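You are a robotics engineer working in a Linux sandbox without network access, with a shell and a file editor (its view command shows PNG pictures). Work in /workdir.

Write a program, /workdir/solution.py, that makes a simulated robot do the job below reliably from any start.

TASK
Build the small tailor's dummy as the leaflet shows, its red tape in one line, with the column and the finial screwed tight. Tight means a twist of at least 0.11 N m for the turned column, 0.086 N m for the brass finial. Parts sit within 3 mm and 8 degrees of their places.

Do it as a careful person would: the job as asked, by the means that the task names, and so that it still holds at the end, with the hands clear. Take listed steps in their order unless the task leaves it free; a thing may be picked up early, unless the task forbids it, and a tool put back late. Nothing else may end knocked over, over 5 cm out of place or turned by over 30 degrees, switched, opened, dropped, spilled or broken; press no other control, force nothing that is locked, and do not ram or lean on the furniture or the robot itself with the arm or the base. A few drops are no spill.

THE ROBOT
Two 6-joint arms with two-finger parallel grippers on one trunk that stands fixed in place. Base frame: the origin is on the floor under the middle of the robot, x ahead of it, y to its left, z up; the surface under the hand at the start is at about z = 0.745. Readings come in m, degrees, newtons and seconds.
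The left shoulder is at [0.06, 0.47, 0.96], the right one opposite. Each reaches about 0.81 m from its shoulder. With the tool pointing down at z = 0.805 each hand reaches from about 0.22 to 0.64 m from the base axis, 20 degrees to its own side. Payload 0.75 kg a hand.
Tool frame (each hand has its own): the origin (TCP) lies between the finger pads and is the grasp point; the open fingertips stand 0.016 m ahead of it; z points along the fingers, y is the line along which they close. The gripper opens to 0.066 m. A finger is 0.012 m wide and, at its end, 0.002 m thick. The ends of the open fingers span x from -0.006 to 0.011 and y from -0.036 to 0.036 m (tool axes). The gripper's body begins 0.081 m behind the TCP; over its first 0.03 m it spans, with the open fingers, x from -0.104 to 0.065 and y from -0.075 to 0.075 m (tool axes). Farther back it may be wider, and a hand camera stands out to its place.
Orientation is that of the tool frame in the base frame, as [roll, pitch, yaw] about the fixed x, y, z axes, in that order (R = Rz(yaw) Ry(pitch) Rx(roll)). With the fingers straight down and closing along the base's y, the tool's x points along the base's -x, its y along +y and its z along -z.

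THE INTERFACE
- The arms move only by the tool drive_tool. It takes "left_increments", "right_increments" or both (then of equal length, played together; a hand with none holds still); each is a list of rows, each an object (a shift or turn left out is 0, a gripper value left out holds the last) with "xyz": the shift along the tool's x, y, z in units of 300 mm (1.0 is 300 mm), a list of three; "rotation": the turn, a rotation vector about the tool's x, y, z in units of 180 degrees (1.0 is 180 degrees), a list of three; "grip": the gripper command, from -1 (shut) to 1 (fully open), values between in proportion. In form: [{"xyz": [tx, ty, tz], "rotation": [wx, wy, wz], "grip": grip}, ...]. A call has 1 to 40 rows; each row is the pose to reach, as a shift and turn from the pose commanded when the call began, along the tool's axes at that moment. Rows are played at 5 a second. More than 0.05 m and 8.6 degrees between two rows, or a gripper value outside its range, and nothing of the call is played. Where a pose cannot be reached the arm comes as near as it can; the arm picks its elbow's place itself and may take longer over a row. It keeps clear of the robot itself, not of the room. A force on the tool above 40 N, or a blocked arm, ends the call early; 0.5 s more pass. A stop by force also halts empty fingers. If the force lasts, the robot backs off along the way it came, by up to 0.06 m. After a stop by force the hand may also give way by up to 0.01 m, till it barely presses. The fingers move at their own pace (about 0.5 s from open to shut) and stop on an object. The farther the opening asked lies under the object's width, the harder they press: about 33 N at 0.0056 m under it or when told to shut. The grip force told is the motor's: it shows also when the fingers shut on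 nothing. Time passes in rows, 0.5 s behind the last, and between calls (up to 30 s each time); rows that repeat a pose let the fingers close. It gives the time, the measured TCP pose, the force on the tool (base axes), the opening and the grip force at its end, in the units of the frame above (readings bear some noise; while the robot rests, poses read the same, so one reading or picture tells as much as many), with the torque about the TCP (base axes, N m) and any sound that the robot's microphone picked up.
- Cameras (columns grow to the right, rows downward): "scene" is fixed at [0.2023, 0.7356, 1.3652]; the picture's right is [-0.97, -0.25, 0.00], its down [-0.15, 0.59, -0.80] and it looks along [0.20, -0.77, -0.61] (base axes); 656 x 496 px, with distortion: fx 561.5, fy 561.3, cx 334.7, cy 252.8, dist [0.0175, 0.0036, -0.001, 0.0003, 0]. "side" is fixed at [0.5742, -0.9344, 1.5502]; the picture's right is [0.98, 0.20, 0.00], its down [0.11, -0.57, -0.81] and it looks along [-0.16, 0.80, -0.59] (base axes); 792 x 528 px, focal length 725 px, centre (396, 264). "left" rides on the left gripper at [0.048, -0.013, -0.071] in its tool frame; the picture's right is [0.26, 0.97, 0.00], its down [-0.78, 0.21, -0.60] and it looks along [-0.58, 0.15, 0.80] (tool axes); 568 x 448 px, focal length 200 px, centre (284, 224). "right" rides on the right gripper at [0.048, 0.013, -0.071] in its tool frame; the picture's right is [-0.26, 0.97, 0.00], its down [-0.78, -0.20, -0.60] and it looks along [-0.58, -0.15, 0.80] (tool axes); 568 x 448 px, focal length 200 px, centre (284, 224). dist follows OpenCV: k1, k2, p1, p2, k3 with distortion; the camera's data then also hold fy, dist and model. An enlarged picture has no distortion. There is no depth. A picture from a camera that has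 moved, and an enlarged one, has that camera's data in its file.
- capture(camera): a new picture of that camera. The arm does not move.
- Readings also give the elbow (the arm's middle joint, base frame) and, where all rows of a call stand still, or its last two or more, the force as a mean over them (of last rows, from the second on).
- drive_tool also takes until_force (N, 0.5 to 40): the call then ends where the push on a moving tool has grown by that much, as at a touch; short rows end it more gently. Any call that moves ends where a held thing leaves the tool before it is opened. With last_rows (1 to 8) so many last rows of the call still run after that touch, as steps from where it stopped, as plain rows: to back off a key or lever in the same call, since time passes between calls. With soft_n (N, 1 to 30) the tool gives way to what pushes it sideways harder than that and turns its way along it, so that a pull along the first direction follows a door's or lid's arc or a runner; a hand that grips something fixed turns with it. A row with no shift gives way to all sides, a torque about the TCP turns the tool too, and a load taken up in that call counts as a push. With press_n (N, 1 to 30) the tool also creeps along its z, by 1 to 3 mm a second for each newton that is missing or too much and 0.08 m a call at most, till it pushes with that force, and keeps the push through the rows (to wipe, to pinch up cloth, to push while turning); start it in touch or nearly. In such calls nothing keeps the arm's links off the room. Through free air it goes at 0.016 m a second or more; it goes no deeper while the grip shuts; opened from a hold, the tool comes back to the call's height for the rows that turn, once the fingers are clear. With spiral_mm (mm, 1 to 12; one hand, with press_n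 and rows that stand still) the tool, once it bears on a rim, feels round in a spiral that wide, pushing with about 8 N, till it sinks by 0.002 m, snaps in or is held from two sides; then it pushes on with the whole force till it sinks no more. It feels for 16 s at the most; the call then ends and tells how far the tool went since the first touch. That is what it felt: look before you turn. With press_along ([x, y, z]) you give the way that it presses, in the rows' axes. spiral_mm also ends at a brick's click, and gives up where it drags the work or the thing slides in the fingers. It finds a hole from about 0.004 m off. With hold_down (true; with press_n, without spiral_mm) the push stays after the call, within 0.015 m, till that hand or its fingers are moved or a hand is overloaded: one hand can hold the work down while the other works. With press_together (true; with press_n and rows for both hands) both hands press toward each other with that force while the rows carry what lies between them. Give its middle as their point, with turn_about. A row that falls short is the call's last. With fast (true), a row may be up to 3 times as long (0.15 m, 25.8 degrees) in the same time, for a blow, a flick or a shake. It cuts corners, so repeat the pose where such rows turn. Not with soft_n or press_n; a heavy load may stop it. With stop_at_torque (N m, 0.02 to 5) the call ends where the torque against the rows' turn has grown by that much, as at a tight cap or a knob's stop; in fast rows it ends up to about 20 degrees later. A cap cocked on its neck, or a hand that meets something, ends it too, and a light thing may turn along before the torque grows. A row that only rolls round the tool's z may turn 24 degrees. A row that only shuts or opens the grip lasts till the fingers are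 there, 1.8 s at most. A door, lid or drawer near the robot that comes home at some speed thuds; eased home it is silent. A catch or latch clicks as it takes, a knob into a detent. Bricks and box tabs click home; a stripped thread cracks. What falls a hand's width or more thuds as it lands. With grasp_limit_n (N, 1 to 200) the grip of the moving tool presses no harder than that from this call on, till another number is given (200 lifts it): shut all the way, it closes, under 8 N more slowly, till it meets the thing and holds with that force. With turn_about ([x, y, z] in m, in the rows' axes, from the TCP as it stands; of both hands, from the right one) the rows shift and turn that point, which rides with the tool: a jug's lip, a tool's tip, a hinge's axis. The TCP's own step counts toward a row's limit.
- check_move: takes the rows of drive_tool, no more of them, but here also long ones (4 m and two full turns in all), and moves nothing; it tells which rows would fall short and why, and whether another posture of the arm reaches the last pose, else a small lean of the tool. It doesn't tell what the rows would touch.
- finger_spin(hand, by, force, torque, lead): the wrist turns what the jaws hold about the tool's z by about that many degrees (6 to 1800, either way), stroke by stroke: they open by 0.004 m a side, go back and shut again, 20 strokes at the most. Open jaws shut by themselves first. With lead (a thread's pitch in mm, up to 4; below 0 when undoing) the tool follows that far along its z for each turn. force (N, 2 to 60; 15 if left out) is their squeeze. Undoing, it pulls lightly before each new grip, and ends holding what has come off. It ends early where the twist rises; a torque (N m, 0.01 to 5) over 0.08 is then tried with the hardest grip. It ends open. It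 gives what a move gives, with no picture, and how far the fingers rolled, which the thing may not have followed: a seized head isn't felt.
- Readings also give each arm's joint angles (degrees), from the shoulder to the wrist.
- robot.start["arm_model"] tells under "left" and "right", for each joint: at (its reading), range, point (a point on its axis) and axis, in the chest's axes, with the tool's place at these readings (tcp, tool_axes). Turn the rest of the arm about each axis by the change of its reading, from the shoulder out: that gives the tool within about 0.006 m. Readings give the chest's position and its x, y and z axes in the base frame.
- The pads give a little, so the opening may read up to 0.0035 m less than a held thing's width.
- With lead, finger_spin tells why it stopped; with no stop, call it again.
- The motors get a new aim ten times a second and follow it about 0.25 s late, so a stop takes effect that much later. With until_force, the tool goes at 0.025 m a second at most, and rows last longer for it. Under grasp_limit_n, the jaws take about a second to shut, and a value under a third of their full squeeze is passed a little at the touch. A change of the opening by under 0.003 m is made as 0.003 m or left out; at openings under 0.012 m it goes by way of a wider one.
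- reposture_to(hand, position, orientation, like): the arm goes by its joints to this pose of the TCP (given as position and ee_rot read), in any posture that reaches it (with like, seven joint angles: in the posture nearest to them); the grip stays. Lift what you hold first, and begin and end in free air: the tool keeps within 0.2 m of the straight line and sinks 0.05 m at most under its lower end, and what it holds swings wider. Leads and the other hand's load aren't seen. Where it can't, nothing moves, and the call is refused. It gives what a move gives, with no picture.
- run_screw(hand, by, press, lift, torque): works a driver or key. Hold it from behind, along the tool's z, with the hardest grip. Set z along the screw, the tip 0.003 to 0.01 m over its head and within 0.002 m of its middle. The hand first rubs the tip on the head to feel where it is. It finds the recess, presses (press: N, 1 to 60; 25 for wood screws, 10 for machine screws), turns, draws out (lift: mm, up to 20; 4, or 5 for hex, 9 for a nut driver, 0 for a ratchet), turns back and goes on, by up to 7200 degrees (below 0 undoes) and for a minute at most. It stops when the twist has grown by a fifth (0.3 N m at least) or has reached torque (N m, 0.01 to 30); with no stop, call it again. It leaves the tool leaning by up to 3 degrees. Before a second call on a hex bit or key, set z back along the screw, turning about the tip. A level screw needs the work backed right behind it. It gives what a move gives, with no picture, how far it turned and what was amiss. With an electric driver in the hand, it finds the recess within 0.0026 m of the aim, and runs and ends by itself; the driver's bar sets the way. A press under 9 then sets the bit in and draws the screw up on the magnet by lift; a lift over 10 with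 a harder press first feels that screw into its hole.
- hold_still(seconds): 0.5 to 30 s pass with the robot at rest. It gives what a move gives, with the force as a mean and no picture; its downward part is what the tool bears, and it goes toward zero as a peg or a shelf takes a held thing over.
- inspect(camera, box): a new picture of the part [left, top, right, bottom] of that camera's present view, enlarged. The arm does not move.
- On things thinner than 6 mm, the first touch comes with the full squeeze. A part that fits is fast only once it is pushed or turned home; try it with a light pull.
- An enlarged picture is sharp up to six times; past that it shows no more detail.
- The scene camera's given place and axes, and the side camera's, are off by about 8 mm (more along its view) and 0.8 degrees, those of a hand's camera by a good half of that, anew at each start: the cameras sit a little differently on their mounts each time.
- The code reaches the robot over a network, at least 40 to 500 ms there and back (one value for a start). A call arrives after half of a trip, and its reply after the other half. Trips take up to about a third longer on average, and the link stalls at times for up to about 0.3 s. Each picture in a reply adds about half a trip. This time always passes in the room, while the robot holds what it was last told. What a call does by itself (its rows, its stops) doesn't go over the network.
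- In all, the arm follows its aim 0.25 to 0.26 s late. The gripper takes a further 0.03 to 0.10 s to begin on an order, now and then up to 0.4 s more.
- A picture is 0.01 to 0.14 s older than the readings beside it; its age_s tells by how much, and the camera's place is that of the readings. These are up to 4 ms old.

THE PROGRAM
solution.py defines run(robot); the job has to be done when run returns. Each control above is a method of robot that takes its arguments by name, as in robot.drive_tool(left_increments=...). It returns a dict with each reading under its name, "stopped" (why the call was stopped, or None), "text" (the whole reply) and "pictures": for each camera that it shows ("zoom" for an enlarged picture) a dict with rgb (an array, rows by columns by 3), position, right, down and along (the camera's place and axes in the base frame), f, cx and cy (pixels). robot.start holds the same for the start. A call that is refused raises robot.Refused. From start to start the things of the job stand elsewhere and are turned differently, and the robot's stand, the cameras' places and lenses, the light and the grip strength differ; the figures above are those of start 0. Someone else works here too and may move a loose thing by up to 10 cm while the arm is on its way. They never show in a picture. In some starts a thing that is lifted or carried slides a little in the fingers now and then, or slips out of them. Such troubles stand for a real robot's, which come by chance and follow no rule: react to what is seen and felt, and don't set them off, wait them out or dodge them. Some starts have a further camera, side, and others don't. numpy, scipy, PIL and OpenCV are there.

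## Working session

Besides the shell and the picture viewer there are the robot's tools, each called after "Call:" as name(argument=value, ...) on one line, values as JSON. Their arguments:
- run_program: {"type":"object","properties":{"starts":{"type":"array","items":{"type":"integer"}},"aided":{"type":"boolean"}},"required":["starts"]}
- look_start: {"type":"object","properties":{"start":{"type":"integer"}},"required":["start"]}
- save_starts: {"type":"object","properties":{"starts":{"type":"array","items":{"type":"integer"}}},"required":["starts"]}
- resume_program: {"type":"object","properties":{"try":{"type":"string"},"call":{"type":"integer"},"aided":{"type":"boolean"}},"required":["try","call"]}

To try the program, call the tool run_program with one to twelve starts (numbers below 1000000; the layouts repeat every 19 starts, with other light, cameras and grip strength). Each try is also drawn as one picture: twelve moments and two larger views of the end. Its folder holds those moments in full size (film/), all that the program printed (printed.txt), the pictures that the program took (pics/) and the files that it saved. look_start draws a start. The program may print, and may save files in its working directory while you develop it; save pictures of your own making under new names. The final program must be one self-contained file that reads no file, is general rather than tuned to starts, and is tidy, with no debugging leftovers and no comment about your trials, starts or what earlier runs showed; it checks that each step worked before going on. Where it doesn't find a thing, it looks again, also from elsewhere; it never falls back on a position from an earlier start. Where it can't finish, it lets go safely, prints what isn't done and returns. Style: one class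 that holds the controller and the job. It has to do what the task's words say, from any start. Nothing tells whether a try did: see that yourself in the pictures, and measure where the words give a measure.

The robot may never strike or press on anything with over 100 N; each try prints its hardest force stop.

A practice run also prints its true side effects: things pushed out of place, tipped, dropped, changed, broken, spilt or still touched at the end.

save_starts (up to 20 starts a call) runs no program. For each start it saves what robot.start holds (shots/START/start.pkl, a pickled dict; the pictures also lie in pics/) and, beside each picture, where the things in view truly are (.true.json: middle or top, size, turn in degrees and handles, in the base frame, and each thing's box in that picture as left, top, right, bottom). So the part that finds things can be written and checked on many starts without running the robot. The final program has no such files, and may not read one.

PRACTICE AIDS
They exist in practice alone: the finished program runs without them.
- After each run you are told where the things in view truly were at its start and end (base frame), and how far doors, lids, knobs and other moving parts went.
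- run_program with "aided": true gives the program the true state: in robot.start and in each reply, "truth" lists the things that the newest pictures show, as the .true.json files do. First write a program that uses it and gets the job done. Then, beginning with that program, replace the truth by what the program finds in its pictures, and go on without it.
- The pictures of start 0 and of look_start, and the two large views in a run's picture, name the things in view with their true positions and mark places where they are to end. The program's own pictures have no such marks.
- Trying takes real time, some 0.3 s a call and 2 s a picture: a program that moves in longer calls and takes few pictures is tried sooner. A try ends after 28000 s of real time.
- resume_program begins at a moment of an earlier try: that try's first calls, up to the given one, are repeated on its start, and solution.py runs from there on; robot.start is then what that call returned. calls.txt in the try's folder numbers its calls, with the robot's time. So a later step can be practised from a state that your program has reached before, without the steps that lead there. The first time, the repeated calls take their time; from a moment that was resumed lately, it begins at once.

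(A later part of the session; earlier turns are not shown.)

```bash
cd /workdir; cat src/d_*.py src/e_travel.py src/e_tsearch.py
```

```text
    # ---- moving

    def joints_for(self, hand, tool):
        """The joint readings at which the tool truly has this pose."""
        errors = self.state[self.slot[hand + ' arm']]
        flex = from_vector(self.state[self.slot[hand]])
        return solve_arm(hand, shift(*-errors[6:]) @ tool @ inverse(flex)) - errors[:6]

    def true_arm(self, hand, joints, gap):
        errors = self.state[self.slot[hand + ' arm']]
        tool, centres, radii = arm_spheres(hand, joints + errors[:6], gap)
        return shift(*errors[6:]) @ tool, centres + errors[6:], radii

    def lag(self, hand, joints, direction):
        back, forth = self.extra_lag[hand]
        return (joint_lag(hand, joints, direction)
                + (back * (1 - direction) + forth * (1 + direction)) / 2)

    def reposture(self, hand, joints):
        """Goes to a posture close by, by the joints; that also makes the command known again."""
        joints = joints - self.lag(hand, joints, 0)
        command = forward(hand, joints)
        angles = Rotation.from_matrix(command[:3, :3]).as_euler('xyz', degrees=True)
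        try:
            self.call('reposture_to', hand=hand, position=command[:3, 3].tolist(),
                      orientation=angles.tolist(), like=np.insert(joints / DEG, 2, 0).tolist())
            self.command[hand] = command
        except Trouble:
            if self.command[hand] is None:
                raise

    def play(self, hand, commands, **options):
        """Drives through commanded poses; gives the reason if that was stopped."""
        commands = list(commands)
        while commands:
            rows = []
            for command in commands[:40]:
                way = between(self.command[hand], command) / np.repeat([0.3, math.pi], 3)
                if np.linalg.norm(way[:3]) > 1 or np.linalg.norm(way[3:]) > 0.9:
                    break
                rows.append({'xyz': way[:3].tolist(), 'rotation': way[3:].tolist()})
            reply = self.call('drive_tool', **{hand + '_increments': rows}, **options)
            stopped = reply['stopped'] or ('out of reach' in reply['text'] and 'out of reach')
            self.command[hand], commands = commands[len(rows) - 1], commands[len(rows):]
            if stopped:
                self.command[hand] = forward(hand, self.joints[hand] - self.lag(hand, self.joints[hand], 0))
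                return stopped
        return None

    def follow(self, hand, path, speed, **options):
        """Moves along joint values, smoothly and with sag and friction allowed for."""
        start = self.joints[hand]
        path = np.array([start, *path])
        path = np.concatenate([np.linspace(a, b, 8, endpoint=False) for a, b in zip(path, path[1:])]
                              + [path[-1:]])
        tools = [forward(hand, joints) for joints in path]
        ways = np.array([between(a, b) for a, b in zip(tools, tools[1:])])
        times = np.cumsum([0, *np.maximum(np.linalg.norm(ways[:, :3], axis=1) / speed,
                                          np.linalg.norm(ways[:, 3:], axis=1) / min(5 * speed, 0.55))])
        count = math.ceil(times[-1] * 5) + 2
        pace = np.minimum(np.minimum(np.arange(count), np.arange(count)[::-1]) + 1, 3)
        moments = np.cumsum(pace) / pace.sum() * times[-1]
        commands, anchor, direction = [], start.copy(), np.zeros(6)
        for joints in np.column_stack([np.interp(moments, times, column) for column in path.T]):
            moving = abs(joints - anchor) > 0.04 * DEG
            direction[moving], anchor[moving] = np.sign(joints - anchor)[moving], joints[moving]
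            commands.append(forward(hand, joints - self.lag(hand, joints, direction)))
        stopped = self.play(hand, commands, **options)
        return stopped, direction

    def move_joints(self, hand, path, speed):
        """Follows a path through free air and learns from where the joints come to rest."""
        stopped, direction = self.follow(hand, path, speed)
        if stopped:
            raise Trouble(f'the {hand} arm was stopped: {stopped}')
        miss = np.clip(self.joints[hand] - path[-1], -DEG, DEG)
        for j in np.nonzero(direction)[0]:
            self.extra_lag[hand][int(direction[j] > 0), j] += 0.6 * miss[j]

    def straight_path(self, hand, tool):
        start = self.pose(hand)
        way = between(start, tool)
        count = math.ceil(np.linalg.norm(way[:3]) / 0.015 + np.linalg.norm(way[3:]) / 0.1 + 0.01)
        return [self.joints_for(hand, start @ from_vector(way * (i + 1) / count)) for i in range(count)]

    def move(self, hand, tool, speed=0.06):
        self.move_joints(hand, self.straight_path(hand, tool), speed)

    def creep(self, hand, *tools, speed=0.012):
        """Moves through poses that something may keep the tool from reaching."""
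        path = self.straight_path(hand, tools[0]) + [self.joints_for(hand, tool) for tool in tools[1:]]
        stopped, _ = self.follow(hand, path, speed)
        if stopped:
            raise Trouble(f'the {hand} arm was stopped: {stopped}')

    def settle(self, hand, tool, tolerance=0.7 * MM):
        """Brings the tool to a pose that is close by, as exactly as the joints allow."""
        for _ in range(6):
            if np.linalg.norm((self.pose(hand) - tool)[:3, 3] * [1, 1, 0.7]) < tolerance:
                return
            self.move(hand, tool, 0.03)

    def grip(self, hand, gap, force=200):
        rows = [{'grip': float(np.clip(2 * gap / FULL_GAP - 1, -1, 1))}] * 3
        self.call('drive_tool', **{hand + '_increments': rows}, grasp_limit_n=force)

    # ---- keeping clear

    def carrier(self, name):
        """The hand that a part moves with, if any."""
        root = self.chain(name)[-1]
        return root if root in SIDE else None

    def surroundings(self, hand, ignore=(), extra=()):
        """What a hand has to keep clear of, and the points of what it carries."""
        clouds, load = [self.leaflet, *extra], [np.zeros((0, 3))]
        for name in self.parts():
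            points = apply(self.pose(name), self.cloud[name])
            if name in ignore:
                continue
            if self.carrier(name) == hand:
                load.append(apply(inverse(self.pose(hand)), points[::4]))
            else:
                clouds.append(points)
        other = OTHER[hand]
        return SimpleNamespace(tree=cKDTree(np.vstack(clouds)), load=np.vstack(load),
                               other=self.true_arm(other, self.joints[other], self.gap(other))[1:])

    def clearance(self, hand, joints, gap, around, other_arm=True):
        """The least distance of an arm and its load from the things around."""
        tool, centres, radii = self.true_arm(hand, joints, gap)
        body = radii > 0.02
        least = (centres[body, 2] - radii[body]).min() - TABLE_Z
        least = min(least, (robot_distance(hand, centres) - radii)[:-ARM_BALLS].min())
        centres = np.vstack([centres, apply(tool, around.load)])
        radii = np.append(radii, np.zeros(len(around.load)))
        least = min(least, (around.tree.query(centres, distance_upper_bound=0.1)[0] - radii).min())
        if other_arm:
            apart = np.linalg.norm(centres[:, None] - around.other[0], axis=2)
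            least = min(least, (apart - radii[:, None] - around.other[1]).min() - 0.015)
        return least

    def raised(self, hand, joints, height, radius):
        """The posture lifted to a height, and drawn in to a radius or as far as reach demands."""
        tool = forward(hand, joints)
        tool[2, 3] = max(tool[2, 3], height)
        outward = unit(np.append(tool[:2, 3] - SHOULDER[hand][:2], 0))
        tool[:3, 3] -= outward * max(outward @ (tool[:3, 3] - SHOULDER[hand]) - radius, 0)
        for _ in range(30):
            joints = solve_arm(hand, tool)
            if in_range(joints):
                return joints
            tool[:3, 3] -= outward * 0.01
        return None

    def route(self, hand, goal):
        """A low but clear path to a posture, or None."""
        around, gap, start = self.surroundings(hand), self.gap(hand), self.joints[hand]
        ends = [self.clearance(hand, joints, gap, around) for joints in (start, goal)]
        floor = min(forward(hand, joints)[2, 3] for joints in (start, goal)) - 5 * MM

        def clear(a, b):
            for joints in np.linspace(a, b, int(abs(b - a)[:5].max() / 0.04 + abs(b - a)[5] / 0.2) + 2):
                need = min(0.02, *(end - 2 * MM + 0.03 * abs(joints - posture).max()
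                                   for end, posture in zip(ends, (start, goal))))
                if self.clearance(hand, joints, gap, around) < need or forward(hand, joints)[2, 3] < floor:
                    return False
            return True

        heights = np.roll(np.arange(0.81, 1.21, 0.03), 0 if len(around.load) else -2)
        for radius, height in itertools.product((1, 0.36, 0.26), heights):
            path = [self.raised(hand, joints, height, radius) for joints in (start, goal)] + [goal]
            if all(joints is not None for joints in path) and all(map(clear, [start, *path], path)):
                return path
        return None

    def travel(self, hand, goal):
        """Goes to a posture by a clear path."""
        if not in_range(goal):
            raise Trouble(f'the {hand} arm cannot reach where it should')
        start = self.joints[hand].copy()
        if abs(start[4]) < WRIST_BEND / 2:
            start[3:] = goal[3], math.copysign(WRIST_BEND, goal[4]), start[5] + start[3] - goal[3]
        self.reposture(hand, start)
        path = self.route(hand, goal)
        if path is None:
            raise Trouble(f'no clear way for the {hand} arm')
        self.move_joints(hand, path, 0.14)

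    def go(self, hand, tool):
        self.travel(hand, self.joints_for(hand, tool))

    def park(self, hand):
        goal = solve_arm(hand, frame(DOWN, SHOULDER[hand] + [0.27, 0.02 * SIDE[hand], 0.02]))
        if abs(goal - self.joints[hand]).max() > 0.1:
            self.travel(hand, goal)

    def watch(self, hand, points, distance=0.22, slope=36 * DEG, way=None):
        """Points a hand's camera at some points, if possible along a heading; tells if it could."""
        points, around = np.array(points), self.surroundings(hand)
        target = points.mean(0)
        turns = np.linspace(-1.6, 1.6, 9) if way is None else np.linspace(-0.8, 0.8, 5)
        way = heading(target - SHOULDER[hand]) if way is None else way
        options = itertools.product(turns, (0, 0.25, 0.5), (0, 0.25, -0.2, -0.4), (0.15, 0.55, 0.9))
        for turn, farther, steeper, aside in sorted(options, key=lambda o: np.abs(o) @ [1, 1.5, 2, 0.6]):
            sight = rot_z(way + turn) @ rot_y(slope + steeper)
            eye = target - sight[:, 0] * distance * (1 + farther)
            axes = sight @ rot_y(-math.pi / 2) @ DOWN @ rot_x(0.14 * SIDE[hand]) @ rot_y(aside)
            tool = frame(axes, eye - axes @ self.offset[hand + ' camera'][:3, 3])
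            joints = self.joints_for(hand, tool)
            if (in_range(joints) and apply(tool, [0, 0, -WRIST_TO_TCP])[0] > 0
                    and not behind_balls(points, eye, *around.other).any()
                    and self.clearance(hand, joints, FULL_GAP, around) > 0.03
                    and self.route(hand, joints) is not None):
                self.travel(hand, joints)
                self.grip(hand, FULL_GAP)
                return True
        return False

    # ---- finding the parts

    def missing(self):
        return [name for name in SHAPES if name not in self.parent]

    def loose_parts(self):
        return [name for name in self.parts() if name not in self.built and not self.carrier(name)]

    def find(self, view, name, lying):
        """Searches a whole picture for a part, on the table or on the dummy."""
        places = TABLE
        for other in self.parts():
            if self.parent[other] is None:
                centre = apply(self.pose(other), middle(other))
                apart = np.linalg.norm(places[:, :2] - centre[:2], axis=1)
                places = places[apart > SHAPES[other].rings[:, 2].max() + 5 * MM]
        poses = sightings(view, self.pose(view.eye), name, lying, places, self.hider(view.eye))
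        if self.built and name == ORDER[len(self.built)] and not lying:
            poses += [self.seat(name) @ shift(z=height) for height in (0, self.headroom(name))]
        for pose in poses:
            close = self.close_up(view.camera, apply(pose, self.cloud[name]), 8 * MM)
            if close is not None and self.recognise(close, name, pose):
                self.look(name, [camera for camera in self.fixed_cameras if camera != view.camera])
                return

    def recognise(self, view, name, pose):
        """Takes a part into the filter if a close look shows it near a pose, either way round."""
        def match(pose):
            raised = pose[2, 3] > TABLE_Z + 0.02 and upright(pose)
            self.attach(name, None, pose, spread(4, 5) if raised else on_table(pose, 25, 8))
            fit = self.fit(view, name, 6 * MM) if self.in_sight(view.camera, name) > 0.7 else None
            return 0 if fit is None else fit.count

        oval = SHAPES[name].tenon is not None
        if SHAPES[name].taped:
            self.tape[name] = np.zeros(2 if oval else 72)
        if oval:
            pose = max(pose, pose @ frame(rot_z(math.pi)), key=match)
        if match(pose) and self.measure(view, name, 6 * MM, share=0.65):
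            return True
        self.forget(name)
        return False

    def search(self, cameras, fallen=False):
        """Looks for the missing parts; only the column lies, unless parts may have fallen."""
        for camera in cameras:
            view = self.view(camera) if self.missing() else None
            for unusual in (False, True) if fallen else (False,):
                for name in sorted(self.missing(), key=extent, reverse=True):
                    lying = (name == 'column') != unusual
                    if name in LYING_HOLDS or not lying:
                        self.find(view, name, lying)

    def survey(self):
        """Gauges the hands and their cameras, and finds the parts and the leaflet."""
        stands = np.array([frame(rot_z(turn), (x, y, TABLE_Z)) for x, y, turn in itertools.product(
            np.arange(0.5, 0.72, 0.005), np.arange(-0.1, 0.45, 0.01), np.arange(-0.3, 0.31, 0.04))])
        votes = np.zeros(len(stands))
        for hand in SIDE:
            self.reposture(hand, self.joints[hand])
            for gap in (0.02, FULL_GAP):
                self.grip(hand, gap)
                self.gauge_camera(hand)
        self.search(self.fixed_cameras)
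        for hand, x, y in SURVEY:
            self.park(OTHER[hand])
            self.watch(hand, [(x, y, TABLE_Z)], 0.32, 60 * DEG)
            self.gauge_camera(hand)
            nearest = sorted(self.parts(), key=lambda name: math.dist(self.pose(name)[:2, 3], (x, y)))
            for name in nearest[:4]:
                self.look(name, [hand])
            self.search([hand, *self.fixed_cameras])
            for camera in (hand, 'scene'):
                view = self.view(camera)
                votes += leaflet_votes(view, self.pose(view.eye), stands)
        self.leaflet, self.surveyed = apply(stands[np.argmax(votes)], BOARD), True

    def keep_track(self):
        """Checks that the loose parts are where they were, and finds those that are not."""
        view = self.view('scene')
        for name in self.loose_parts():
            if (self.in_sight('scene', name) > 0.9
                    and likeness(view, self.pose(view.eye), name, self.pose(name), np.zeros((1, 3))) < 0.2
                    and not self.look(name, self.fixed_cameras)):
                self.forget(name)
        self.search([*self.fixed_cameras, *SIDE], fallen=True)

    def hunt(self, name):
        """Goes to the dummy and round the table with the hands' cameras until a part is found."""
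        for hand in SIDE if self.built and name == ORDER[len(self.built)] else ():
            if name in self.missing():
                self.park(OTHER[hand])
                self.watch(hand, [apply(self.seat(name), middle(name))])
                self.search([hand], fallen=True)
        for (distance, slope), (hand, x, y) in itertools.product([(0.32, 60), (0.26, 42)], SURVEY):
            if name in self.parts():
                return
            self.park(OTHER[hand])
            self.watch(hand, [(x, y, TABLE_Z)], distance, slope * DEG)
            self.search([hand, *self.fixed_cameras], fallen=True)
        if name in self.missing():
            raise Trouble(f'the {name} is nowhere to be seen')

    def look_for_tape(self, name):
        """Looks at a part from more sides until it is clear where its tape is."""
        start = heading(self.pose(name)[:, 1])
        turns = (0, 2.1, -2.1, 1, -1, math.pi) if SHAPES[name].tenon is None else (0, math.pi)
        for turn, hand in itertools.product(turns, SIDE):
            if self.tape_known(name):
                return
            self.park(OTHER[hand])
            if self.watch(hand, [apply(self.pose(name), middle(name))], 0.2, way=start + turn):
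                self.look(name, [hand, *self.fixed_cameras])
```

```bash
cd /workdir; cat src/f_*.py src/g_*.py
```

```text
    # ---- planning

    def ease(self, hand, tool, gap, around):
        """How well a hand can go straight in to a pose: None if not at all, else up to 1."""
        postures = []
        for pose in (tool, tool @ shift(z=-BACK_OFF), shift(z=LIFT) @ tool):
            postures.append(self.joints_for(hand, pose))
            if not in_range(postures[-1]):
                return None
        postures = np.array(postures)
        room = min(self.clearance(hand, joints, gap, around, other_arm=False) for joints in postures)
        slack = np.minimum(postures - JOINT_RANGE[0], JOINT_RANGE[1] - postures).min()
        bend = abs(postures[:, 4]).min() - WRIST_BEND
        if room < 3 * MM or min(slack, bend) < 0.03 or np.ptp(postures, axis=0).max() > 0.6:
            return None
        return min(room / 0.02, slack / 0.25, bend / 0.2, 1) - 0.08 * abs(postures[0, [3, 5]]).sum()

    def good_grasps(self, name, around, hands=SIDE, tilts=TILTS):
        """The grasps of a part that these hands can make, the best first."""
        pose, good = self.pose(name), []
        for hand in hands:
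            for grasp in grasps(name, pose, tilts):
                ease = self.ease(hand, pose @ grasp.tool, grasp.opening, around)
                if ease is not None:
                    crosswise = grasp.width > (HOLDS[name][2] if upright(pose) else 20) * MM + MM
                    grasp.hand, grasp.rating = hand, ease - abs(grasp.tilt) / 50 - 0.3 * crosswise
                    good.append(grasp)
        return sorted(good, key=lambda grasp: -grasp.rating)

    def seat(self, name):
        """Where a part belongs; the dummy faces the robot, one shoulder toward the helping arm."""
        if name == 'foot':
            return frame(position=[*self.site, TABLE_Z])
        base, height = SEATS[name]
        below = self.pose(base) if base in self.built else self.seat(base)
        yaw = heading(below[:, 0] if SHAPES[base].taped else SHOULDER[HELPER] - below[:3, 3])
        return frame(rot_z(yaw), apply(below, [0, 0, height * MM]))

    def in_its_turn(self, name):
        """The surroundings as they will be when a part's turn has come."""
        before = ORDER[:ORDER.index(name)]
        dummy = [apply(self.seat(part), self.cloud[part]) for part in before]
        return self.surroundings(BUILDER, ignore=[*before, name], extra=dummy)

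    def set_downs(self, hand, name, tool, place, standing=True):
        """Poses for a held part at a place, with the hand coming from its own side."""
        pose = np.eye(4)
        if not standing:
            pose = shift(*-apply(self.pose(name), middle(name))[:2], -TABLE_Z) @ self.pose(name)
        axes = (pose @ tool)[:3, :3]
        if axes[2, 2] > -0.45:
            return []
        pointing = -pose[:3, 2] if not standing else axes[:, 2] if axes[2, 2] > -0.98 else -axes[:, 0]
        outward = heading(place - SHOULDER[hand]) - heading(pointing)
        return [frame(rot_z(outward + turn), place) @ pose
                for turn in (0, 0.45, -0.45, 0.9, -0.9, 1.5, -1.5, 2.2, -2.2)]

    def plan_fit(self, name):
        """A grasp with which a hand can take a part to its seat, and its turn there; or None."""
        if not upright(self.pose(name)) or not self.tape_known(name):
            return None
        around, seat, plans = self.in_its_turn(name), self.seat(name), []
        choice = ([BUILDER], [0]) if name in THREADS else (SIDE, TILTS[:-2])
        for grasp in self.good_grasps(name, around, *choice):
            if plans and grasp.rating < max(plan[0] for plan in plans) - 1:
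                break
            poses = [seat] if SHAPES[name].taped else self.set_downs(grasp.hand, name, grasp.tool, seat[:3, 3])
            for pose in poses:
                ease = self.ease(grasp.hand, pose @ grasp.tool, grasp.opening, around)
                if ease is not None:
                    stroke = self.joints_for(grasp.hand, pose @ grasp.tool)[5] * (name in THREADS)
                    plans.append((grasp.rating + ease + 0.25 * stroke, grasp, inverse(seat) @ pose))
        return max(plans, key=lambda plan: plan[0])[1:] if plans else None

    def is_handy(self, name, pose, around):
        """Whether the building hand can take a part from straight above."""
        return any((self.ease(BUILDER, pose @ grasp.tool, grasp.opening, around) or 0) > 0.1
                   for grasp in grasps(name, pose, [0]))

    def lane_distance(self, points, site):
        """How far points are from the foot on its way to a site."""
        start = self.pose('foot')[:2, 3]
        lane = np.linspace(start, site, 30)
        return cKDTree(lane).query(points[:, :2])[0] - SHAPES['foot'].radius

    def in_the_lane(self, site):
        return [name for name in self.loose_parts() if name != 'foot' and self.lane_distance(
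            apply(self.pose(name), self.cloud[name][::3]), site).min() < 0.012]

    def free_spots(self, name, radius):
        """Places on the table with room for a part, the roomiest and handiest first."""
        spots = np.mgrid[0.25:0.53:0.02, -0.3:0.61:0.02, TABLE_Z:1].reshape(3, -1).T
        around = self.surroundings(BUILDER, ignore=[name]).tree.data
        room = cKDTree(around[around[:, 2] < TABLE_Z + 0.11, :2]).query(spots[:, :2])[0]
        room = np.minimum(room, self.lane_distance(spots, self.site)) - radius
        reach = np.linalg.norm((spots - SHOULDER[BUILDER])[:, :2], axis=1)
        cost = (np.maximum(abs(reach - 0.41) - 0.09, 0) + 2 * np.maximum(0.04 - room, 0)
                + 0.15 * np.linalg.norm(spots - self.pose(name)[:3, 3], axis=1))
        return [spots[i] for i in np.argsort(cost) if room[i] > 0.016 and reach[i] > 0.27]

    def can_be_stood_up(self, name, pose, around):
        """Whether a hand can take a lying part from its top end."""
        return any((self.ease(hand, pose @ grasp.tool, grasp.opening, around) or 0) > 0.1
                   for grasp in grasps(name, pose, TILTS) if grasp.tool[2, 2] < -0.45 for hand in SIDE)

    def plan_relay(self, name):
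        """A grasp and a place that make a part handy, or else bring it nearer or turn it; or None."""
        pose, options = self.pose(name), {}
        around, later = self.surroundings(BUILDER, ignore=[name]), self.in_its_turn(name)
        for grasp in self.good_grasps(name, around):
            options.setdefault((grasp.hand, *np.round(grasp.tool[2, [0, 2]], 1)), grasp)
        reach = math.dist(pose[:2, 3], SHOULDER[BUILDER][:2]) if upright(pose) else math.inf
        aims = [(True, lambda place: self.is_handy(name, place, later)),
                (True, lambda place: math.dist(place[:2, 3], SHOULDER[BUILDER][:2]) < reach - 0.05),
                (upright(pose), lambda place: upright(pose) or self.can_be_stood_up(name, place, around)),
                (upright(pose), lambda place: True)]
        for standing, suits in aims:
            for spot in self.free_spots(name, SHAPES[name].radius if standing else extent(name)):
                for grasp in options.values() if not standing or suits(shift(*spot)) else ():
                    for place in self.set_downs(grasp.hand, name, grasp.tool, spot, standing):
                        ease = self.ease(grasp.hand, place @ grasp.tool, grasp.opening, around)
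                        if (ease or 0) > 0.1 and suits(place):
                            return grasp, place
        return None

    @staticmethod
    def suits(site, margin):
        """Whether the builder reaches over a dummy at this site, and the helper up to it."""
        return (site[0] > 0.25 + margin and math.dist(site, SHOULDER[BUILDER][:2]) < 0.47 - margin
                and math.dist(site, SHOULDER[HELPER][:2]) < 0.765 - margin)

    def choose_site(self):
        here = self.pose('foot')[:2, 3]
        if self.suits(here, 0):
            return here
        sites = [site for site in np.mgrid[0.2:0.5:0.01, 0:0.3:0.01].reshape(2, -1).T if self.suits(site, 0.02)]
        return min(sites, key=lambda site: math.dist(site, here) + 0.15 * len(self.in_the_lane(site)))

    def plan_slide(self):
        """A grasp of the foot's stud and how far it can slide the foot toward its site; or None."""
        pose, around = self.pose('foot'), self.surroundings(BUILDER, ignore=['foot'])
        along = np.append(unit(self.site - pose[:2, 3]), 0)

        def rating(grasp):
            """The jaws should close along the way, and the arm's soft first joint bear little."""
            lever = np.cross(pose[:3, 3] - SHOULDER[grasp.hand], along)[2]
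            return grasp.rating + 0.6 * abs(along @ (pose @ grasp.tool)[:3, 1]) - 2.5 * abs(lever)

        choice = sorted(self.good_grasps('foot', around), key=rating, reverse=True)
        for share, grasp in itertools.product((1, 0.6, 0.3), choice):
            way = (self.site - pose[:2, 3]) * share
            tools = [shift(*way * part) @ pose @ grasp.tool for part in np.linspace(0, 1, 5)]
            postures = [self.joints_for(grasp.hand, tool) for tool in tools]
            if np.ptp(postures, axis=0).max() < 1.2 and all(
                    self.ease(grasp.hand, tool, grasp.opening, around) is not None for tool in tools):
                return grasp, way
        return None

    # ---- handling parts

    def tool_for(self, name, pose):
        """The tool pose that gives a held part this pose."""
        return pose @ inverse(self.pose(name)) @ self.pose(self.parent[name])

    def confirm(self, name, cameras):
        """Measures a resting part; one that is no longer there has to be found anew."""
        for slack in (1, 5):
            self.loosen(name, on_table(self.pose(name), slack, slack))
            if self.look(name, cameras):
                return
        self.forget(name)
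        raise Trouble(f'the {name} is not where it was')

    def check_hold(self, hand, name, cameras):
        """Measures a held part, which may have slid in the fingers; tells if it was seen."""
        if self.gap(hand) < 2 * MM:
            raise Trouble(f'the {name} has slipped out of the fingers')
        witnesses = []
        for slack, enough in ((1, 2), (3, 1), (6, 1)):
            self.loosen(name, spread(slack, 2 * slack))
            witnesses += self.look(name, cameras)
            if len(witnesses) >= enough:
                return True
        return False

    def take_hold(self, name, grasp):
        hand = grasp.hand
        self.park(OTHER[hand])
        self.grip(hand, grasp.opening)
        self.go(hand, self.pose(name) @ grasp.tool @ shift(z=-BACK_OFF))
        self.confirm(name, [hand, *self.fixed_cameras])
        self.move(hand, self.pose(name) @ grasp.tool @ shift(z=-0.02))
        self.confirm(name, [hand, *self.fixed_cameras])
        self.settle(hand, self.pose(name) @ grasp.tool, MM)
        self.grip(hand, 0)
        if not -5 * MM < self.gap(hand) - grasp.width < 3 * MM:
            raise Trouble(f'the fingers did not close on the {name} as they should')
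        self.hand_over(name, hand, spread(0.7, 1.5))
        self.taken_from = None

    def pick(self, name, grasp):
        self.take_hold(name, grasp)
        self.taken_from = self.pose(name)
        self.move(grasp.hand, shift(z=LIFT) @ self.pose(grasp.hand), 0.04)
        self.check_hold(grasp.hand, name, [grasp.hand, *self.fixed_cameras])

    def let_go(self, hand):
        """Opens the fingers and draws them back."""
        self.grip(hand, self.gap(hand) + 0.018)
        self.move(hand, self.pose(hand) @ shift(z=-BACK_OFF))

    def put(self, hand, name, place):
        self.go(hand, self.tool_for(name, shift(z=LIFT) @ place))
        self.check_hold(hand, name, [hand, *self.fixed_cameras])
        self.move(hand, self.tool_for(name, shift(z=0.006) @ place))
        self.creep(hand, self.tool_for(name, shift(z=-0.001) @ place))
        self.attach(name, None, place, on_table(place, 1.5, 2))
        self.let_go(hand)
        self.confirm(name, [hand, *self.fixed_cameras])

    def relay(self, name):
        """Moves a part to a better place on the table; tells if there was a way."""
        plan = self.plan_relay(name)
        if plan is not None:
            grasp, place = plan
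            self.pick(name, grasp)
            self.put(grasp.hand, name, place)
        return plan is not None

    def prepare(self, name):
        """Gets a part to where it can be fitted from; gives the plan for that, or None."""
        for _ in range(5):
            self.hunt(name)
            self.look_for_tape(name)
            plan = self.plan_fit(name)
            if plan is not None or not self.relay(name):
                return plan
            self.keep_track()
        return None

    def place_foot(self):
        """Slides the foot, which is too heavy to lift, to where both arms can work on the dummy."""
        self.built = []
        self.hunt('foot')
        self.site = self.choose_site()
        for _ in range(12):
            if self.suits(self.pose('foot')[:2, 3], 0):
                self.built = ['foot']
                return
            obstacles = self.in_the_lane(self.site)
            if obstacles:
                if not any(map(self.relay, obstacles)):
                    break
            else:
                plan = self.plan_slide()
                if plan is None:
                    break
                self.slide_foot(*plan)
            self.keep_track()
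            self.hunt('foot')
        raise Trouble('the foot cannot be brought within reach of both arms')

    def slide_foot(self, grasp, way):
        """Drags the foot by its stud, as far as the arm manages, and sees where it has got to."""
        hand = grasp.hand
        self.take_hold('foot', grasp)
        with contextlib.suppress(Trouble):
            self.creep(hand, shift(*way + 0.008 * unit(way), 0.001) @ self.pose(hand), speed=0.025)
        self.creep(hand, self.pose(hand))
        pose = frame(position=[*self.pose('foot')[:2, 3], TABLE_Z])
        self.attach('foot', None, pose, on_table(pose, 6, 1))
        self.let_go(hand)
        self.confirm('foot', [hand, *self.fixed_cameras])
```

```bash
cd /workdir; cat src/h_*.py; cat dev/harness.py dev/sol_full.py lg.sh
```

```text
    # ---- building

    def headroom(self, name):
        """How far above its seat a part clears the dummy's top."""
        return max(self.pose(part)[2, 3] + SHAPES[part].height for part in self.built) - self.seat(name)[2, 3]

    def misfit(self, name):
        """How far a part is beside and above its seat, how it leans and how its tape is turned."""
        pose = inverse(self.seat(name)) @ self.pose(name)
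        turn = abs(heading(pose[:, 0])) if SHAPES[name].taped and name != 'hip' else 0
        return SimpleNamespace(offset=pose[:2, 3], aside=math.hypot(*pose[:2, 3]),
                               above=pose[2, 3], lean=lean(pose), turn=turn)

    def is_on_dummy(self, name):
        return name in self.parts() and self.misfit(name).aside < 4 * MM

    def is_seated(self, name):
        misfit = self.misfit(name)
        return max(misfit.aside, misfit.above) < 2.8 * MM and max(misfit.lean, misfit.turn) < 6 * DEG

    def mount(self, name, above, deviations):
        """Lets a part's frame ride on the dummy's axis, at a height above its seat."""
        base, height = SEATS[name]
        yaw = heading((inverse(self.pose(base)) @ self.pose(name))[:, 0])
        self.attach(name, base, frame(rot_z(yaw), (0, 0, height * MM + above)), deviations)

    def look_at_top(self, name, cameras):
        """Measures what a part is to sit on, which may have been moved; tells if it was seen."""
        def top_is_seen():
            return any([self.look(part, cameras) for part in sorted({SEATS[name][0], self.built[-1]})])

        self.loosen('foot', on_table(self.pose('foot'), 0.7, 0))
        if 'hip' in self.built:
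            self.loosen('hip', spread(0.1, (0.3, 0.3, 2)))
        if top_is_seen():
            return True
        for slack in (4, 30):
            self.loosen('foot', on_table(self.pose('foot'), slack, 0))
            if self.look('foot', cameras):
                break
        return top_is_seen()

    def insert(self, hand, name, turn):
        """Lowers a held part onto its seat, or starts it on its thread."""
        cameras = [hand, OTHER[hand], *self.fixed_cameras]
        top, place, clear = self.built[-1], self.seat(name)[:3, 3], self.headroom(name)

        def over_seat(height, offset=(0, 0), yaw=0):
            return self.tool_for(name, self.seat(name) @ frame(rot_z(yaw), (*offset, height)) @ turn)

        def press(height, enough):
            """Heads for a height; a part that catches above another is centred and stirred."""
            self.creep(hand, over_seat(height))
            aim, angles = np.zeros(2), np.linspace(0, 4 * math.pi, 17)
            spiral = np.column_stack([np.cos(angles), np.sin(angles)]) * np.sin(angles / 4)[:, None] ** 0.5
            for radius in (0.8 * MM, 1.2 * MM, 1.8 * MM):
                misfit = self.misfit(name)
                if misfit.above < enough:
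                    return True
                aim = np.clip(aim - 0.8 * misfit.offset, -3 * MM, 3 * MM)
                self.creep(hand, *[over_seat(height, aim + radius * step, 1.5 * DEG * math.sin(angle / 2))
                                   for step, angle in zip(spiral, angles)], speed=0.005)
            return self.misfit(name).above < enough

        self.go(hand, over_seat(clear + 0.02))
        self.watch(OTHER[hand], [place, apply(self.pose(name), middle(name))])
        for _ in range(4):
            if not self.look_at_top(name, cameras):
                self.forget(top)
            if top in self.missing() or math.dist(place, self.seat(name)[:3, 3]) > 0.015:
                raise Trouble(f'the {top} is not where it was')
            seen = self.check_hold(hand, name, cameras)
            self.move(hand, over_seat(clear + 0.008), 0.03)
            if not (self.check_hold(hand, name, cameras) or seen):
                raise Trouble(f'the {name} cannot be made out in the fingers')
            self.move(hand, over_seat(clear + 0.005), 0.03)
            self.settle(hand, over_seat(clear + 0.002), 0.6 * MM)
            if name in THREADS:
                press(THREADS[name].lead_in - 0.003, THREADS[name].lead_in + 0.0012)
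                if self.start_thread(name, cameras):
                    return
            elif press(clear - 0.005, clear - 0.0025) and press(-0.003, 0.002):
                return
            rise = clear + 0.008 - self.misfit(name).above
            self.creep(hand, shift(z=rise) @ self.pose(hand), speed=0.03)
        raise Trouble(f'the {name} does not go on')

    def roll(self, hand, angle, sink):
        """Turns the tool clockwise about its own axis and lets it sink meanwhile."""
        count = math.ceil(abs(angle) / (8 * DEG))
        stopped = self.play(hand, [self.command[hand] @ frame(rot_z(angle * part), (0, 0, sink * part))
                                   for part in np.linspace(0, 1, count + 1)[1:]])
        if stopped:
            raise Trouble(f'the {hand} wrist was stopped: {stopped}')

    def start_thread(self, name, cameras):
        """Turns a held part as far as the wrist goes; tells if that drew it on, else turns it back."""
        thread, angle = THREADS[name], self.joints[BUILDER][5] + STROKE
        sink = thread.pitch * angle / (2 * math.pi)
        self.roll(BUILDER, angle, sink)
        self.loosen(name, spread(0.7, 1.5))
        self.look(name, cameras)
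        misfit = self.misfit(name)
        if abs(misfit.above + sink - thread.lead_in) < 1.6 * MM and misfit.aside < 2.8 * MM:
            self.taken_from = None
            return True
        self.roll(BUILDER, -angle, -sink)
        return False

    def twist(self, hand, readings):
        """The torque against a clockwise turn of the tool, as a mean of fresh readings."""
        torques = [self.reply[hand + '_ft_torque']]
        torques += [self.call('hold_still', seconds=0.5)[hand + '_ft_torque'] for _ in range(readings - 1)]
        return -np.mean(torques, 0) @ self.offset[hand][:3, 2]

    def regrip(self, name):
        """Winds the open hand back and takes the screwed part again."""
        for _ in range(2):
            tools = [self.pose(name) @ grasp.tool for grasp in grasps(name, self.pose(name), [0])]
            tool = min(tools, key=lambda tool: abs(self.joints_for(BUILDER, tool)[5] - STROKE))
            if abs(self.joints_for(BUILDER, tool)[5] - self.joints[BUILDER][5]) > 1:
                self.move_joints(BUILDER, [self.joints_for(BUILDER, tool)], 0.11)
                self.loosen(name, spread(0.7, 0.2))
                self.look(name, [BUILDER, *self.fixed_cameras])
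        self.settle(BUILDER, tool, 0.6 * MM)
        self.grip(BUILDER, 0)
        if abs(self.gap(BUILDER) - HOLDS[name][2] * MM) > 3 * MM:
            self.forget(name)
            raise Trouble(f'the {name} has come off its thread')

    def steady(self):
        """Takes hold of the shoulder block, as the body would else turn with the finial."""
        def tool(short):
            pose = self.pose('shoulder')
            way = pose[:3, 0] * np.sign(pose[:3, 0] @ (pose[:3, 3] - SHOULDER[HELPER]))
            axes = rot_z(heading(way)) @ rot_y(-math.pi / 2) @ DOWN
            return frame(axes, apply(pose, [0, 0, 0.018])) @ shift(z=-0.005 - short)

        self.grip(HELPER, FULL_GAP)
        self.go(HELPER, tool(0.1))
        self.loosen('hip', spread(0.1, (0.3, 0.3, 3)))
        for short in (0.06, 0):
            for name in ('shoulder', 'chest'):
                self.look(name, [HELPER, *self.fixed_cameras])
            self.move(HELPER, tool(short), 0.04)
        self.settle(HELPER, tool(0))
        self.grip(HELPER, 0, force=15)
        if not 0.034 < self.gap(HELPER) < 0.056:
            raise Trouble('the helping hand has no hold of the body')
        self.loosen('hip', spread(0.2, (0.7, 0.7, 2)))

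    def stroke(self, name, idle):
        """Turns a part as far as the wrist goes; tells if the twist got well over tight."""
        thread, start, step = THREADS[name], self.joints[BUILDER][5], 16 * DEG
        height, rises = np.clip(self.misfit(name).above, 0, thread.lead_in), [0] * 3
        while self.joints[BUILDER][5] > -STROKE:
            self.roll(BUILDER, step, thread.pitch * step / (2 * math.pi))
            idle.append(self.twist(BUILDER, 1))
            rise = idle[-1] - np.median(idle)
            if rise > 0.04:
                rise = self.twist(BUILDER, 4) - np.median(idle)
            rises.append(rise)
            if rise > 1.5 * thread.tight + 0.015 or np.mean(rises[-4:]) > 1.3 * thread.tight:
                return True
            step = (4 if rise > 0.04 else 16) * DEG
        sunk = thread.pitch * (start - self.joints[BUILDER][5]) / (2 * math.pi)
        self.mount(name, max(height - sunk, 0), spread((0.2, 0.2, 0.5), 0.3))
        return False

    def screw(self, name):
        """Screws a part tight that has been started on its thread."""
        idle = [0.05, 0.05]
        self.mount(name, np.clip(self.misfit(name).above, 0, THREADS[name].lead_in), spread(0.5, 0.5))
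        for count in range(14):
            self.grip(BUILDER, HOLDS[name][2] * MM + 0.016)
            if name == 'finial' and count == 0:
                self.steady()
            self.regrip(name)
            if self.stroke(name, idle):
                break
        else:
            raise Trouble(f'the {name} does not get tight')
        if name == 'finial':
            self.roll(BUILDER, -NECK_PLAY, 0)

    def verify(self, name):
        """Measures a part that was fitted; tells if it sits right."""
        cameras = [*SIDE, *self.fixed_cameras]
        self.look_at_top(name, cameras)
        for slack in (1, 4, 8):
            self.loosen(name, spread(slack, 1.5 * slack))
            if self.look(name, cameras):
                return self.is_seated(name)
        self.forget(name)
        raise Trouble(f'the {name} did not stay on')

    def add(self, name):
        """Fits the next part, or goes on from where an earlier attempt has left it."""
        self.hunt(name)
        begun = self.is_on_dummy(name)
        if name in THREADS or not begun or not self.verify(name):
            plan = self.plan_fit(name) if begun else self.prepare(name)
            if plan is None:
                raise Trouble(f'no hand can fit the {name} from where it is')
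            grasp, turn = plan
            if name in THREADS and begun:
                self.take_hold(name, grasp)
            else:
                self.pick(name, grasp)
                self.insert(grasp.hand, name, turn)
            if name in THREADS:
                self.screw(name)
            self.mount(name, 0, spread(1, 1))
            self.let_go(grasp.hand)
            if name == 'finial':
                self.grip(HELPER, FULL_GAP)
                self.move(HELPER, self.pose(HELPER) @ shift(z=-0.1))
            if not self.verify(name):
                raise Trouble(f'the {name} does not sit right')
        self.mount(name, 0, spread((0.35, 0.35, 0.2), (0.2, 0.2, 1)))
        self.built.append(name)

    def build(self):
        if not self.surveyed:
            self.survey()
        self.keep_track()
        if not self.built or len(self.built) == 1 and not self.is_on_dummy('column'):
            self.place_foot()
            for name in ORDER[1:]:
                self.prepare(name)
        for name in ORDER[len(self.built):]:
            self.keep_track()
            self.add(name)

    def put_back(self, hand):
        """Returns a part that a hand still carries to where it came from."""
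        for name in [name for name in self.parts() if self.parent[name] == hand]:
            if self.gap(hand) < 2 * MM:
                self.forget(name)
            elif self.taken_from is None:
                self.hand_over(name, None, spread(2, 2))
            else:
                self.creep(hand, shift(z=LIFT) @ self.pose(hand), speed=0.03)
                self.put(hand, name, self.taken_from)

    def withdraw(self, hand):
        """Opens a hand that is near something and draws it back."""
        for name in [name for name in self.parts() if self.parent[name] == hand]:
            self.forget(name)
        for _ in range(2):
            room = self.clearance(hand, self.joints[hand], self.gap(hand), self.surroundings(hand), False)
            if room < 0.012 or self.pose(hand)[2, 3] < TABLE_Z + 0.07:
                self.let_go(hand)

    def clear_hands(self):
        """Empties both hands and takes them out of the way, as far as that can be done."""
        steps = (self.put_back, self.put_back, self.withdraw, self.park, self.park)
        for step, hand in itertools.product(steps, SIDE):
            with contextlib.suppress(Trouble):
                step(hand)

    def run(self):
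        troubles = []
        while len(self.built) < len(ORDER):
            try:
                self.build()
            except Trouble as trouble:
                print(f'Trouble: {trouble}.')
                troubles.append(str(trouble))
            self.clear_hands()
            if troubles and (len(troubles) > 15 or troubles.count(troubles[-1]) > 3):
                break
        left = ORDER[len(self.built):]
        print('Not fitted: ' + ', '.join(left) + '.' if left else 'The dummy is built.')


def run(robot):
    DummyBuilder(robot).run()
"""Dev helpers: truth comparison, picture overlays."""
import pickle, time, traceback, os
from main import *
import main
np.set_printoptions(precision=2,suppress=True,linewidth=170)
NAMES={'dummy foot':'foot','brass collar':'collar','hip block':'hip','waist block':'waist','chest block':'chest','shoulder block':'shoulder','neck block':'neck','neck disc':'disc','turned column':'column','brass finial':'finial'}
AXIS={'hip':-1.0,'waist':-0.5,'chest':2.6,'shoulder':2.0}
def truepose(t):
    n=NAMES[t['name']]
    R=rot_z(t['yaw']*DEG)
    if n=='column' and t['tilt']>45: R=R@rot_y(t['tilt']*DEG)
    return frame(R,np.array(t['centre'])-R[:,2]*SHAPES[n].height/2+R[:,1]*AXIS.get(n,0)*MM)
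class Spy:
    def __init__(s,robot):
        s.r=robot; s.start=robot.start; s.Refused=robot.Refused; s.truth={}; s.other={}; s.n=0; s.age={}; s.take(robot.start); s.texts=[]; s.log=lambda *a:None
    def take(s,r):
        for t in r.get('truth') or []:
            if t['name'] in NAMES: s.truth[NAMES[t['name']]]=t; s.age[NAMES[t['name']]]=s.n
            else: s.other[t['name']]=t
    def __getattr__(s,n):
        f=getattr(s.r,n)
        def g(**k):
            try: r=f(**k)
            except s.Refused as e: s.n+=1; s.log('REFUSED',n,e); raise
            s.n+=1; s.take(r); s.texts.append((s.n,n,{a:(b if 'increments' not in a else len(b)) for a,b in k.items()},r.get('text')))
            if r.get('stopped'): s.log('STOPPED',r['stopped'])
            for l in (r.get('text') or '').split('\n'):
                if 'sound' in l.lower() or 'thud' in l or 'crack' in l: s.log('SOUND',l)
            return r
        return g
def mm(v): return np.round(np.r_[v[:3]/MM,v[3:]/DEG],1)
def short(v): return '('+','.join('%g'%x for x in v)+')'
class Dev(DummyBuilder):
    verbose=False; keep=False
    def __init__(s,robot):
        s.shots=0; s.file=None
        super().__init__(Spy(robot))
        s.robot.log=s.note
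    def note(s,*a):
        if s.file is None: s.file=open('log.txt','w')
        print('[%d t%.0f]'%(s.robot.n,s.reply['t']),*a,file=s.file,flush=True)
    def say(s,*a): print('[%d t%.0f]'%(s.robot.n,s.reply['t']),*a); s.note(*a)
    def seed(s,name):
        s.attach(name,None,truepose(s.robot.truth[name]),spread((1,1,.1),(.2,.2,3)) if name!='column' or s.robot.truth[name]['tilt']<45 else spread((.3,1,1),(3,1,1)))
    def err(s,name):
        t=s.robot.truth.get(name)
        if t is None or name not in s.parent: return None
        P=s.pose(name); c=apply(P,middle(name)-[0,AXIS.get(name,0)*MM,0])
        return np.round(np.r_[(c-t['centre'])/MM,wrap(heading(P[:,0])-t['yaw']*DEG)/DEG if SHAPES[name].taped and t['tilt']<45 else wrap(heading(P[:,2])-t['yaw']*DEG)/DEG if t['tilt']>45 else 0,lean(P)/DEG-t['tilt']],1)
    def es(s,name):
        e=s.err(name); return name+(short(e) if e is not None else '?')
    def tr(s,name):
        t=s.robot.truth.get(name); return '%s %s yaw %s tilt %s'%(name,t['centre'],t['yaw'],t['tilt']) if t else name+'?'
    def fit(s,view,name,within=None):
        f=super().fit(view,name,within); s.shots+=1
        s.note('     fit %d %s %s'%(s.shots,view.camera,name),None if f is None else 'n %d share %.2f sur %.1f'%(f.count,f.share,f.surprise),s.es(name) if name in SHAPES else '')
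        bad=f is None or f.count<22 or f.share<(0.65 if within else .55) or f.surprise>30
        if s.keep or bad:
            im=np.clip(view.image,0,255).astype(np.uint8).copy()
            if f is not None:
                for u,g in zip(f.pixels,f.good): cv2.circle(im,(int(round(u[0])),int(round(u[1]))),1,(0,255,255) if g else (255,0,255),-1)
            os.makedirs('o',exist_ok=True); cv2.imwrite('o/%03d_%s_%s.jpg'%(s.shots,view.camera,name),im[...,::-1])
        return f
    def finish(s):
        open('texts.txt','w').write('\n'.join('%s %s %s\n%s'%t for t in s.robot.texts))
class Logged(Dev):
    def job(s): s.run()
    def find(s,view,name,lying):
        super().find(view,name,lying)
        if name in s.parent:
            e=s.err(name); s.note('found',view.camera,s.es(name),'lying' if lying else '')
            if e is not None and np.abs(e[:3]).max()>25: s.say('FALSE FIND',view.camera,s.es(name))
    def survey(s):
        super().survey()
        t=s.robot.other.get('leaflet'); c=s.leaflet[:43].mean(0); d=s.leaflet[42]-s.leaflet[0]
        le='' if t is None else short(np.round(np.r_[(c-apply(frame(rot_z((t['yaw']+90)*DEG),[*t['centre'][:2],TABLE_Z]),[-.0965,0,0]))[:2]/MM,heading(d)/DEG-t['yaw']-180]))
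        s.note('survey',*[s.es(n)+('' if s.tape_known(n) else '*') for n in SHAPES])
        odd=[s.es(n)+('' if s.tape_known(n) else '*') for n in SHAPES if n not in s.parent or not s.tape_known(n) or s.err(n) is not None and (np.abs(s.err(n)[:3]).max()>4 or abs(s.err(n)[3])>6)]
        s.say('survey',*odd,'leaflet',le,'cpu %.0f'%time.process_time())
    def forget(s,name):
        if traceback.extract_stack(limit=2)[0].name!='recognise': s.say('forget',s.es(name),traceback.extract_stack(limit=2)[0].name)
        super().forget(name)
    def watch(s,h,*a,**k):
        r=super().watch(h,*a,**k); s.note('watch',h,r); return r
    def take_hold(s,n,g):
        s.note('take',g.hand,g.tilt,s.es(n),s.tr(n)); super().take_hold(n,g); s.note('held gap %.1f'%(s.gap(g.hand)/MM),s.es(n),s.tr(n))
    def check_hold(s,h,n,c):
        a=inverse(s.pose(h))@s.pose(n); e=s.es(n)
        try: return super().check_hold(h,n,c)
        finally: s.note('check_hold',e,'->',s.es(n),'moved',short(mm(between(a,inverse(s.pose(h))@s.pose(n)))),'gap %.1f'%(s.gap(h)/MM))
    def put(s,h,n,P):
        s.note('put',n,P[:3,3]); super().put(h,n,P); s.note('put done',s.es(n),s.tr(n))
    def slide_foot(s,g,w): super().slide_foot(g,w); s.note('slid',s.es('foot'),s.tr('foot'))
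    def misfit(s,n):
        m=super().misfit(n); s.note('misfit',n,'aside %.1f above %.1f lean %.1f turn %.1f'%(m.aside/MM,m.above/MM,m.lean/DEG,m.turn/DEG),s.es(n),s.tr(n),[s.reply[h+'_ft_force'] for h in SIDE if s.carrier(n)==h]); return m
    def creep(s,h,*t,**k):
        a=(s.pose(h)-t[-1])[:3,3]/MM; super().creep(h,*t,**k); s.note('creep',h,len(t),short(np.round(a,1)),'->',short(np.round((s.pose(h)-t[-1])[:3,3]/MM,1)),s.reply[h+'_ft_force'])
    def twist(s,h,r):
        t=super().twist(h,r); s.note('   twist',r,'%.3f'%t,'q6 %.0f'%(s.joints[h][5]/DEG)); return t
    def regrip(s,n): super().regrip(n); s.note('regrip',s.es(n),s.tr(n),s.tr('shoulder' if n=='finial' else 'foot'))
    def add(s,n):
        s.note('ADD',n); super().add(n); s.note('added',s.es(n),s.tr(n))
    def build(s):
        try: super().build()
        except Trouble as e:
            s.say('recover',repr(e),' < '.join('%s:%d'%(f.name,f.lineno) for f in traceback.extract_tb(e.__traceback__)[::-1][:5] if 'main' in f.filename)); s.troubles=getattr(s,'troubles',0)+1
            if s.troubles>s.patience: raise RuntimeError('enough')
            raise
    patience=4
    def finish(s):
        super().finish(); s.say('end cpu %.0f'%time.process_time(),' '.join('%s %.0f'%(n[:3],s.robot.truth[n]['yaw']) for n in ('hip','waist','chest','shoulder','neck') if n in s.robot.truth))
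def launch(cls,robot):
    b=cls(robot)
    try: b.job()
    except Exception as e: b.say('EXC',repr(e),' < '.join('%s:%d'%(f.name,f.lineno) for f in traceback.extract_tb(e.__traceback__)[::-1][:7]))
    finally: b.finish()
import sys; sys.path.insert(0,'/workdir/dev')
from harness import *
def run(robot):
    launch(Logged,robot)
#!/bin/sh
# lg.sh RUN [pattern] : log without fits and twists
d=$(ls -d /workdir/runs/$1* | tail -1); grep -v -e ' fit ' -e ' twist ' $d/log.txt | cut -c1-${2:-200}
```

```bash
cd /workdir; for s in 8 14 16 7 15 17; do echo == $s; grep -n -e STOPPED -e recover -e forget -e SOUND -e EXC runs/031_start$s/log.txt | cut -c1-220; done
```

```text
== 8
117:[129 t168] STOPPED stopped in row 5 (left hand): the held thing left the tool; the commanded pose is now the measured one
118:[129 t170] recover Trouble('the left arm was stopped: stopped in row 5 (left hand): the held thing left the tool; the commanded pose is now the measured one') move_joints:1087 < travel:1200 < go:1203 < put:1558
119:[129 t170] forget column(-45.3,70.2,93.9,96.4,-0.8) put_back
131:[144 t194] recover Trouble('no hand can fit the column from where it is') add:1823 < build:1852
135:[149 t207] recover Trouble('no hand can fit the column from where it is') add:1823 < build:1852
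139:[151 t207] recover Trouble('no hand can fit the column from where it is') add:1823 < build:1852
143:[153 t207] recover Trouble('no hand can fit the column from where it is') add:1823 < build:1852
144:[153 t207] EXC RuntimeError('enough') build:107 < run:1885 < job:67 < launch:114
== 14
107:[119 t113] recover Trouble('the right arm was stopped: out of reach') move_joints:1087 < move:1099 < put:1560 < relay:1572
136:[165 t173] recover Trouble('the right arm was stopped: out of reach') creep:1106 < put:1561 < relay:1572
235:[328 t371] STOPPED stopped in row 5 (left hand): the held thing left the tool; the commanded pose is now the measured one
236:[328 t373] recover Trouble('the left arm was stopped: stopped in row 5 (left hand): the held thing left the tool; the commanded pose is now the measured one') move_joints:1087 < travel:1200 < go:1203 < insert:1684 < 
237:[328 t373] forget column(45.4,81.5,87.2,-4.3,-92.2) put_back
367:[489 t536] STOPPED stopped in row 27 (right hand): the held thing left the tool; the commanded pose is now the measured one
368:[489 t542] recover Trouble('the right arm was stopped: stopped in row 27 (right hand): the held thing left the tool; the commanded pose is now the measured one') move_joints:1087 < travel:1200 < go:1203 < put:1558
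369:[489 t542] forget column(7.7,0.9,30.4,0,12.5) put_back
543:[725 t831] STOPPED stopped in row 3 (left hand): the held thing left the tool; the commanded pose is now the measured one
544:[725 t832] recover Trouble('the left arm was stopped: stopped in row 3 (left hand): the held thing left the tool; the commanded pose is now the measured one') move_joints:1087 < travel:1200 < go:1203 < insert:1684 < 
545:[725 t832] EXC RuntimeError('enough') build:107 < run:1885 < job:67 < launch:114
== 16
158:[201 t206] STOPPED stopped in row 4 (left hand): the held thing left the tool; the commanded pose is now the measured one
159:[201 t209] recover Trouble('the left arm was stopped: stopped in row 4 (left hand): the held thing left the tool; the commanded pose is now the measured one') move_joints:1087 < move:1099 < put:1560 < relay:1572
160:[201 t209] forget chest(-2,-1.8,6.5,0.7,0.2) put_back
658:[859 t916] STOPPED stopped in row 15 (left hand): the held thing left the tool; the commanded pose is now the measured one
659:[859 t916] SOUND heard: thud
660:[859 t920] recover Trouble('the left arm was stopped: stopped in row 15 (left hand): the held thing left the tool; the commanded pose is now the measured one') move_joints:1087 < travel:1200 < go:1203 < insert:1684 <
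661:[859 t920] forget finial(100.4,-233,289.5,-71.4,-107.3) put_back
722:[1041 t1048] recover Trouble('the finial is nowhere to be seen') hunt:1333 < add:1818 < build:1852
783:[1223 t1177] recover Trouble('the finial is nowhere to be seen') hunt:1333 < add:1818 < build:1852
844:[1405 t1307] recover Trouble('the finial is nowhere to be seen') hunt:1333 < add:1818 < build:1852
845:[1405 t1307] EXC RuntimeError('enough') build:107 < run:1885 < job:67 < launch:114
== 7
== 15
681:[911 t1110] forget finial(1.9,0.3,-7.3,0,-1.6) regrip
682:[911 t1110] recover Trouble('the finial has come off its thread') regrip:1748 < screw:1797 < add:1831
== 17
```

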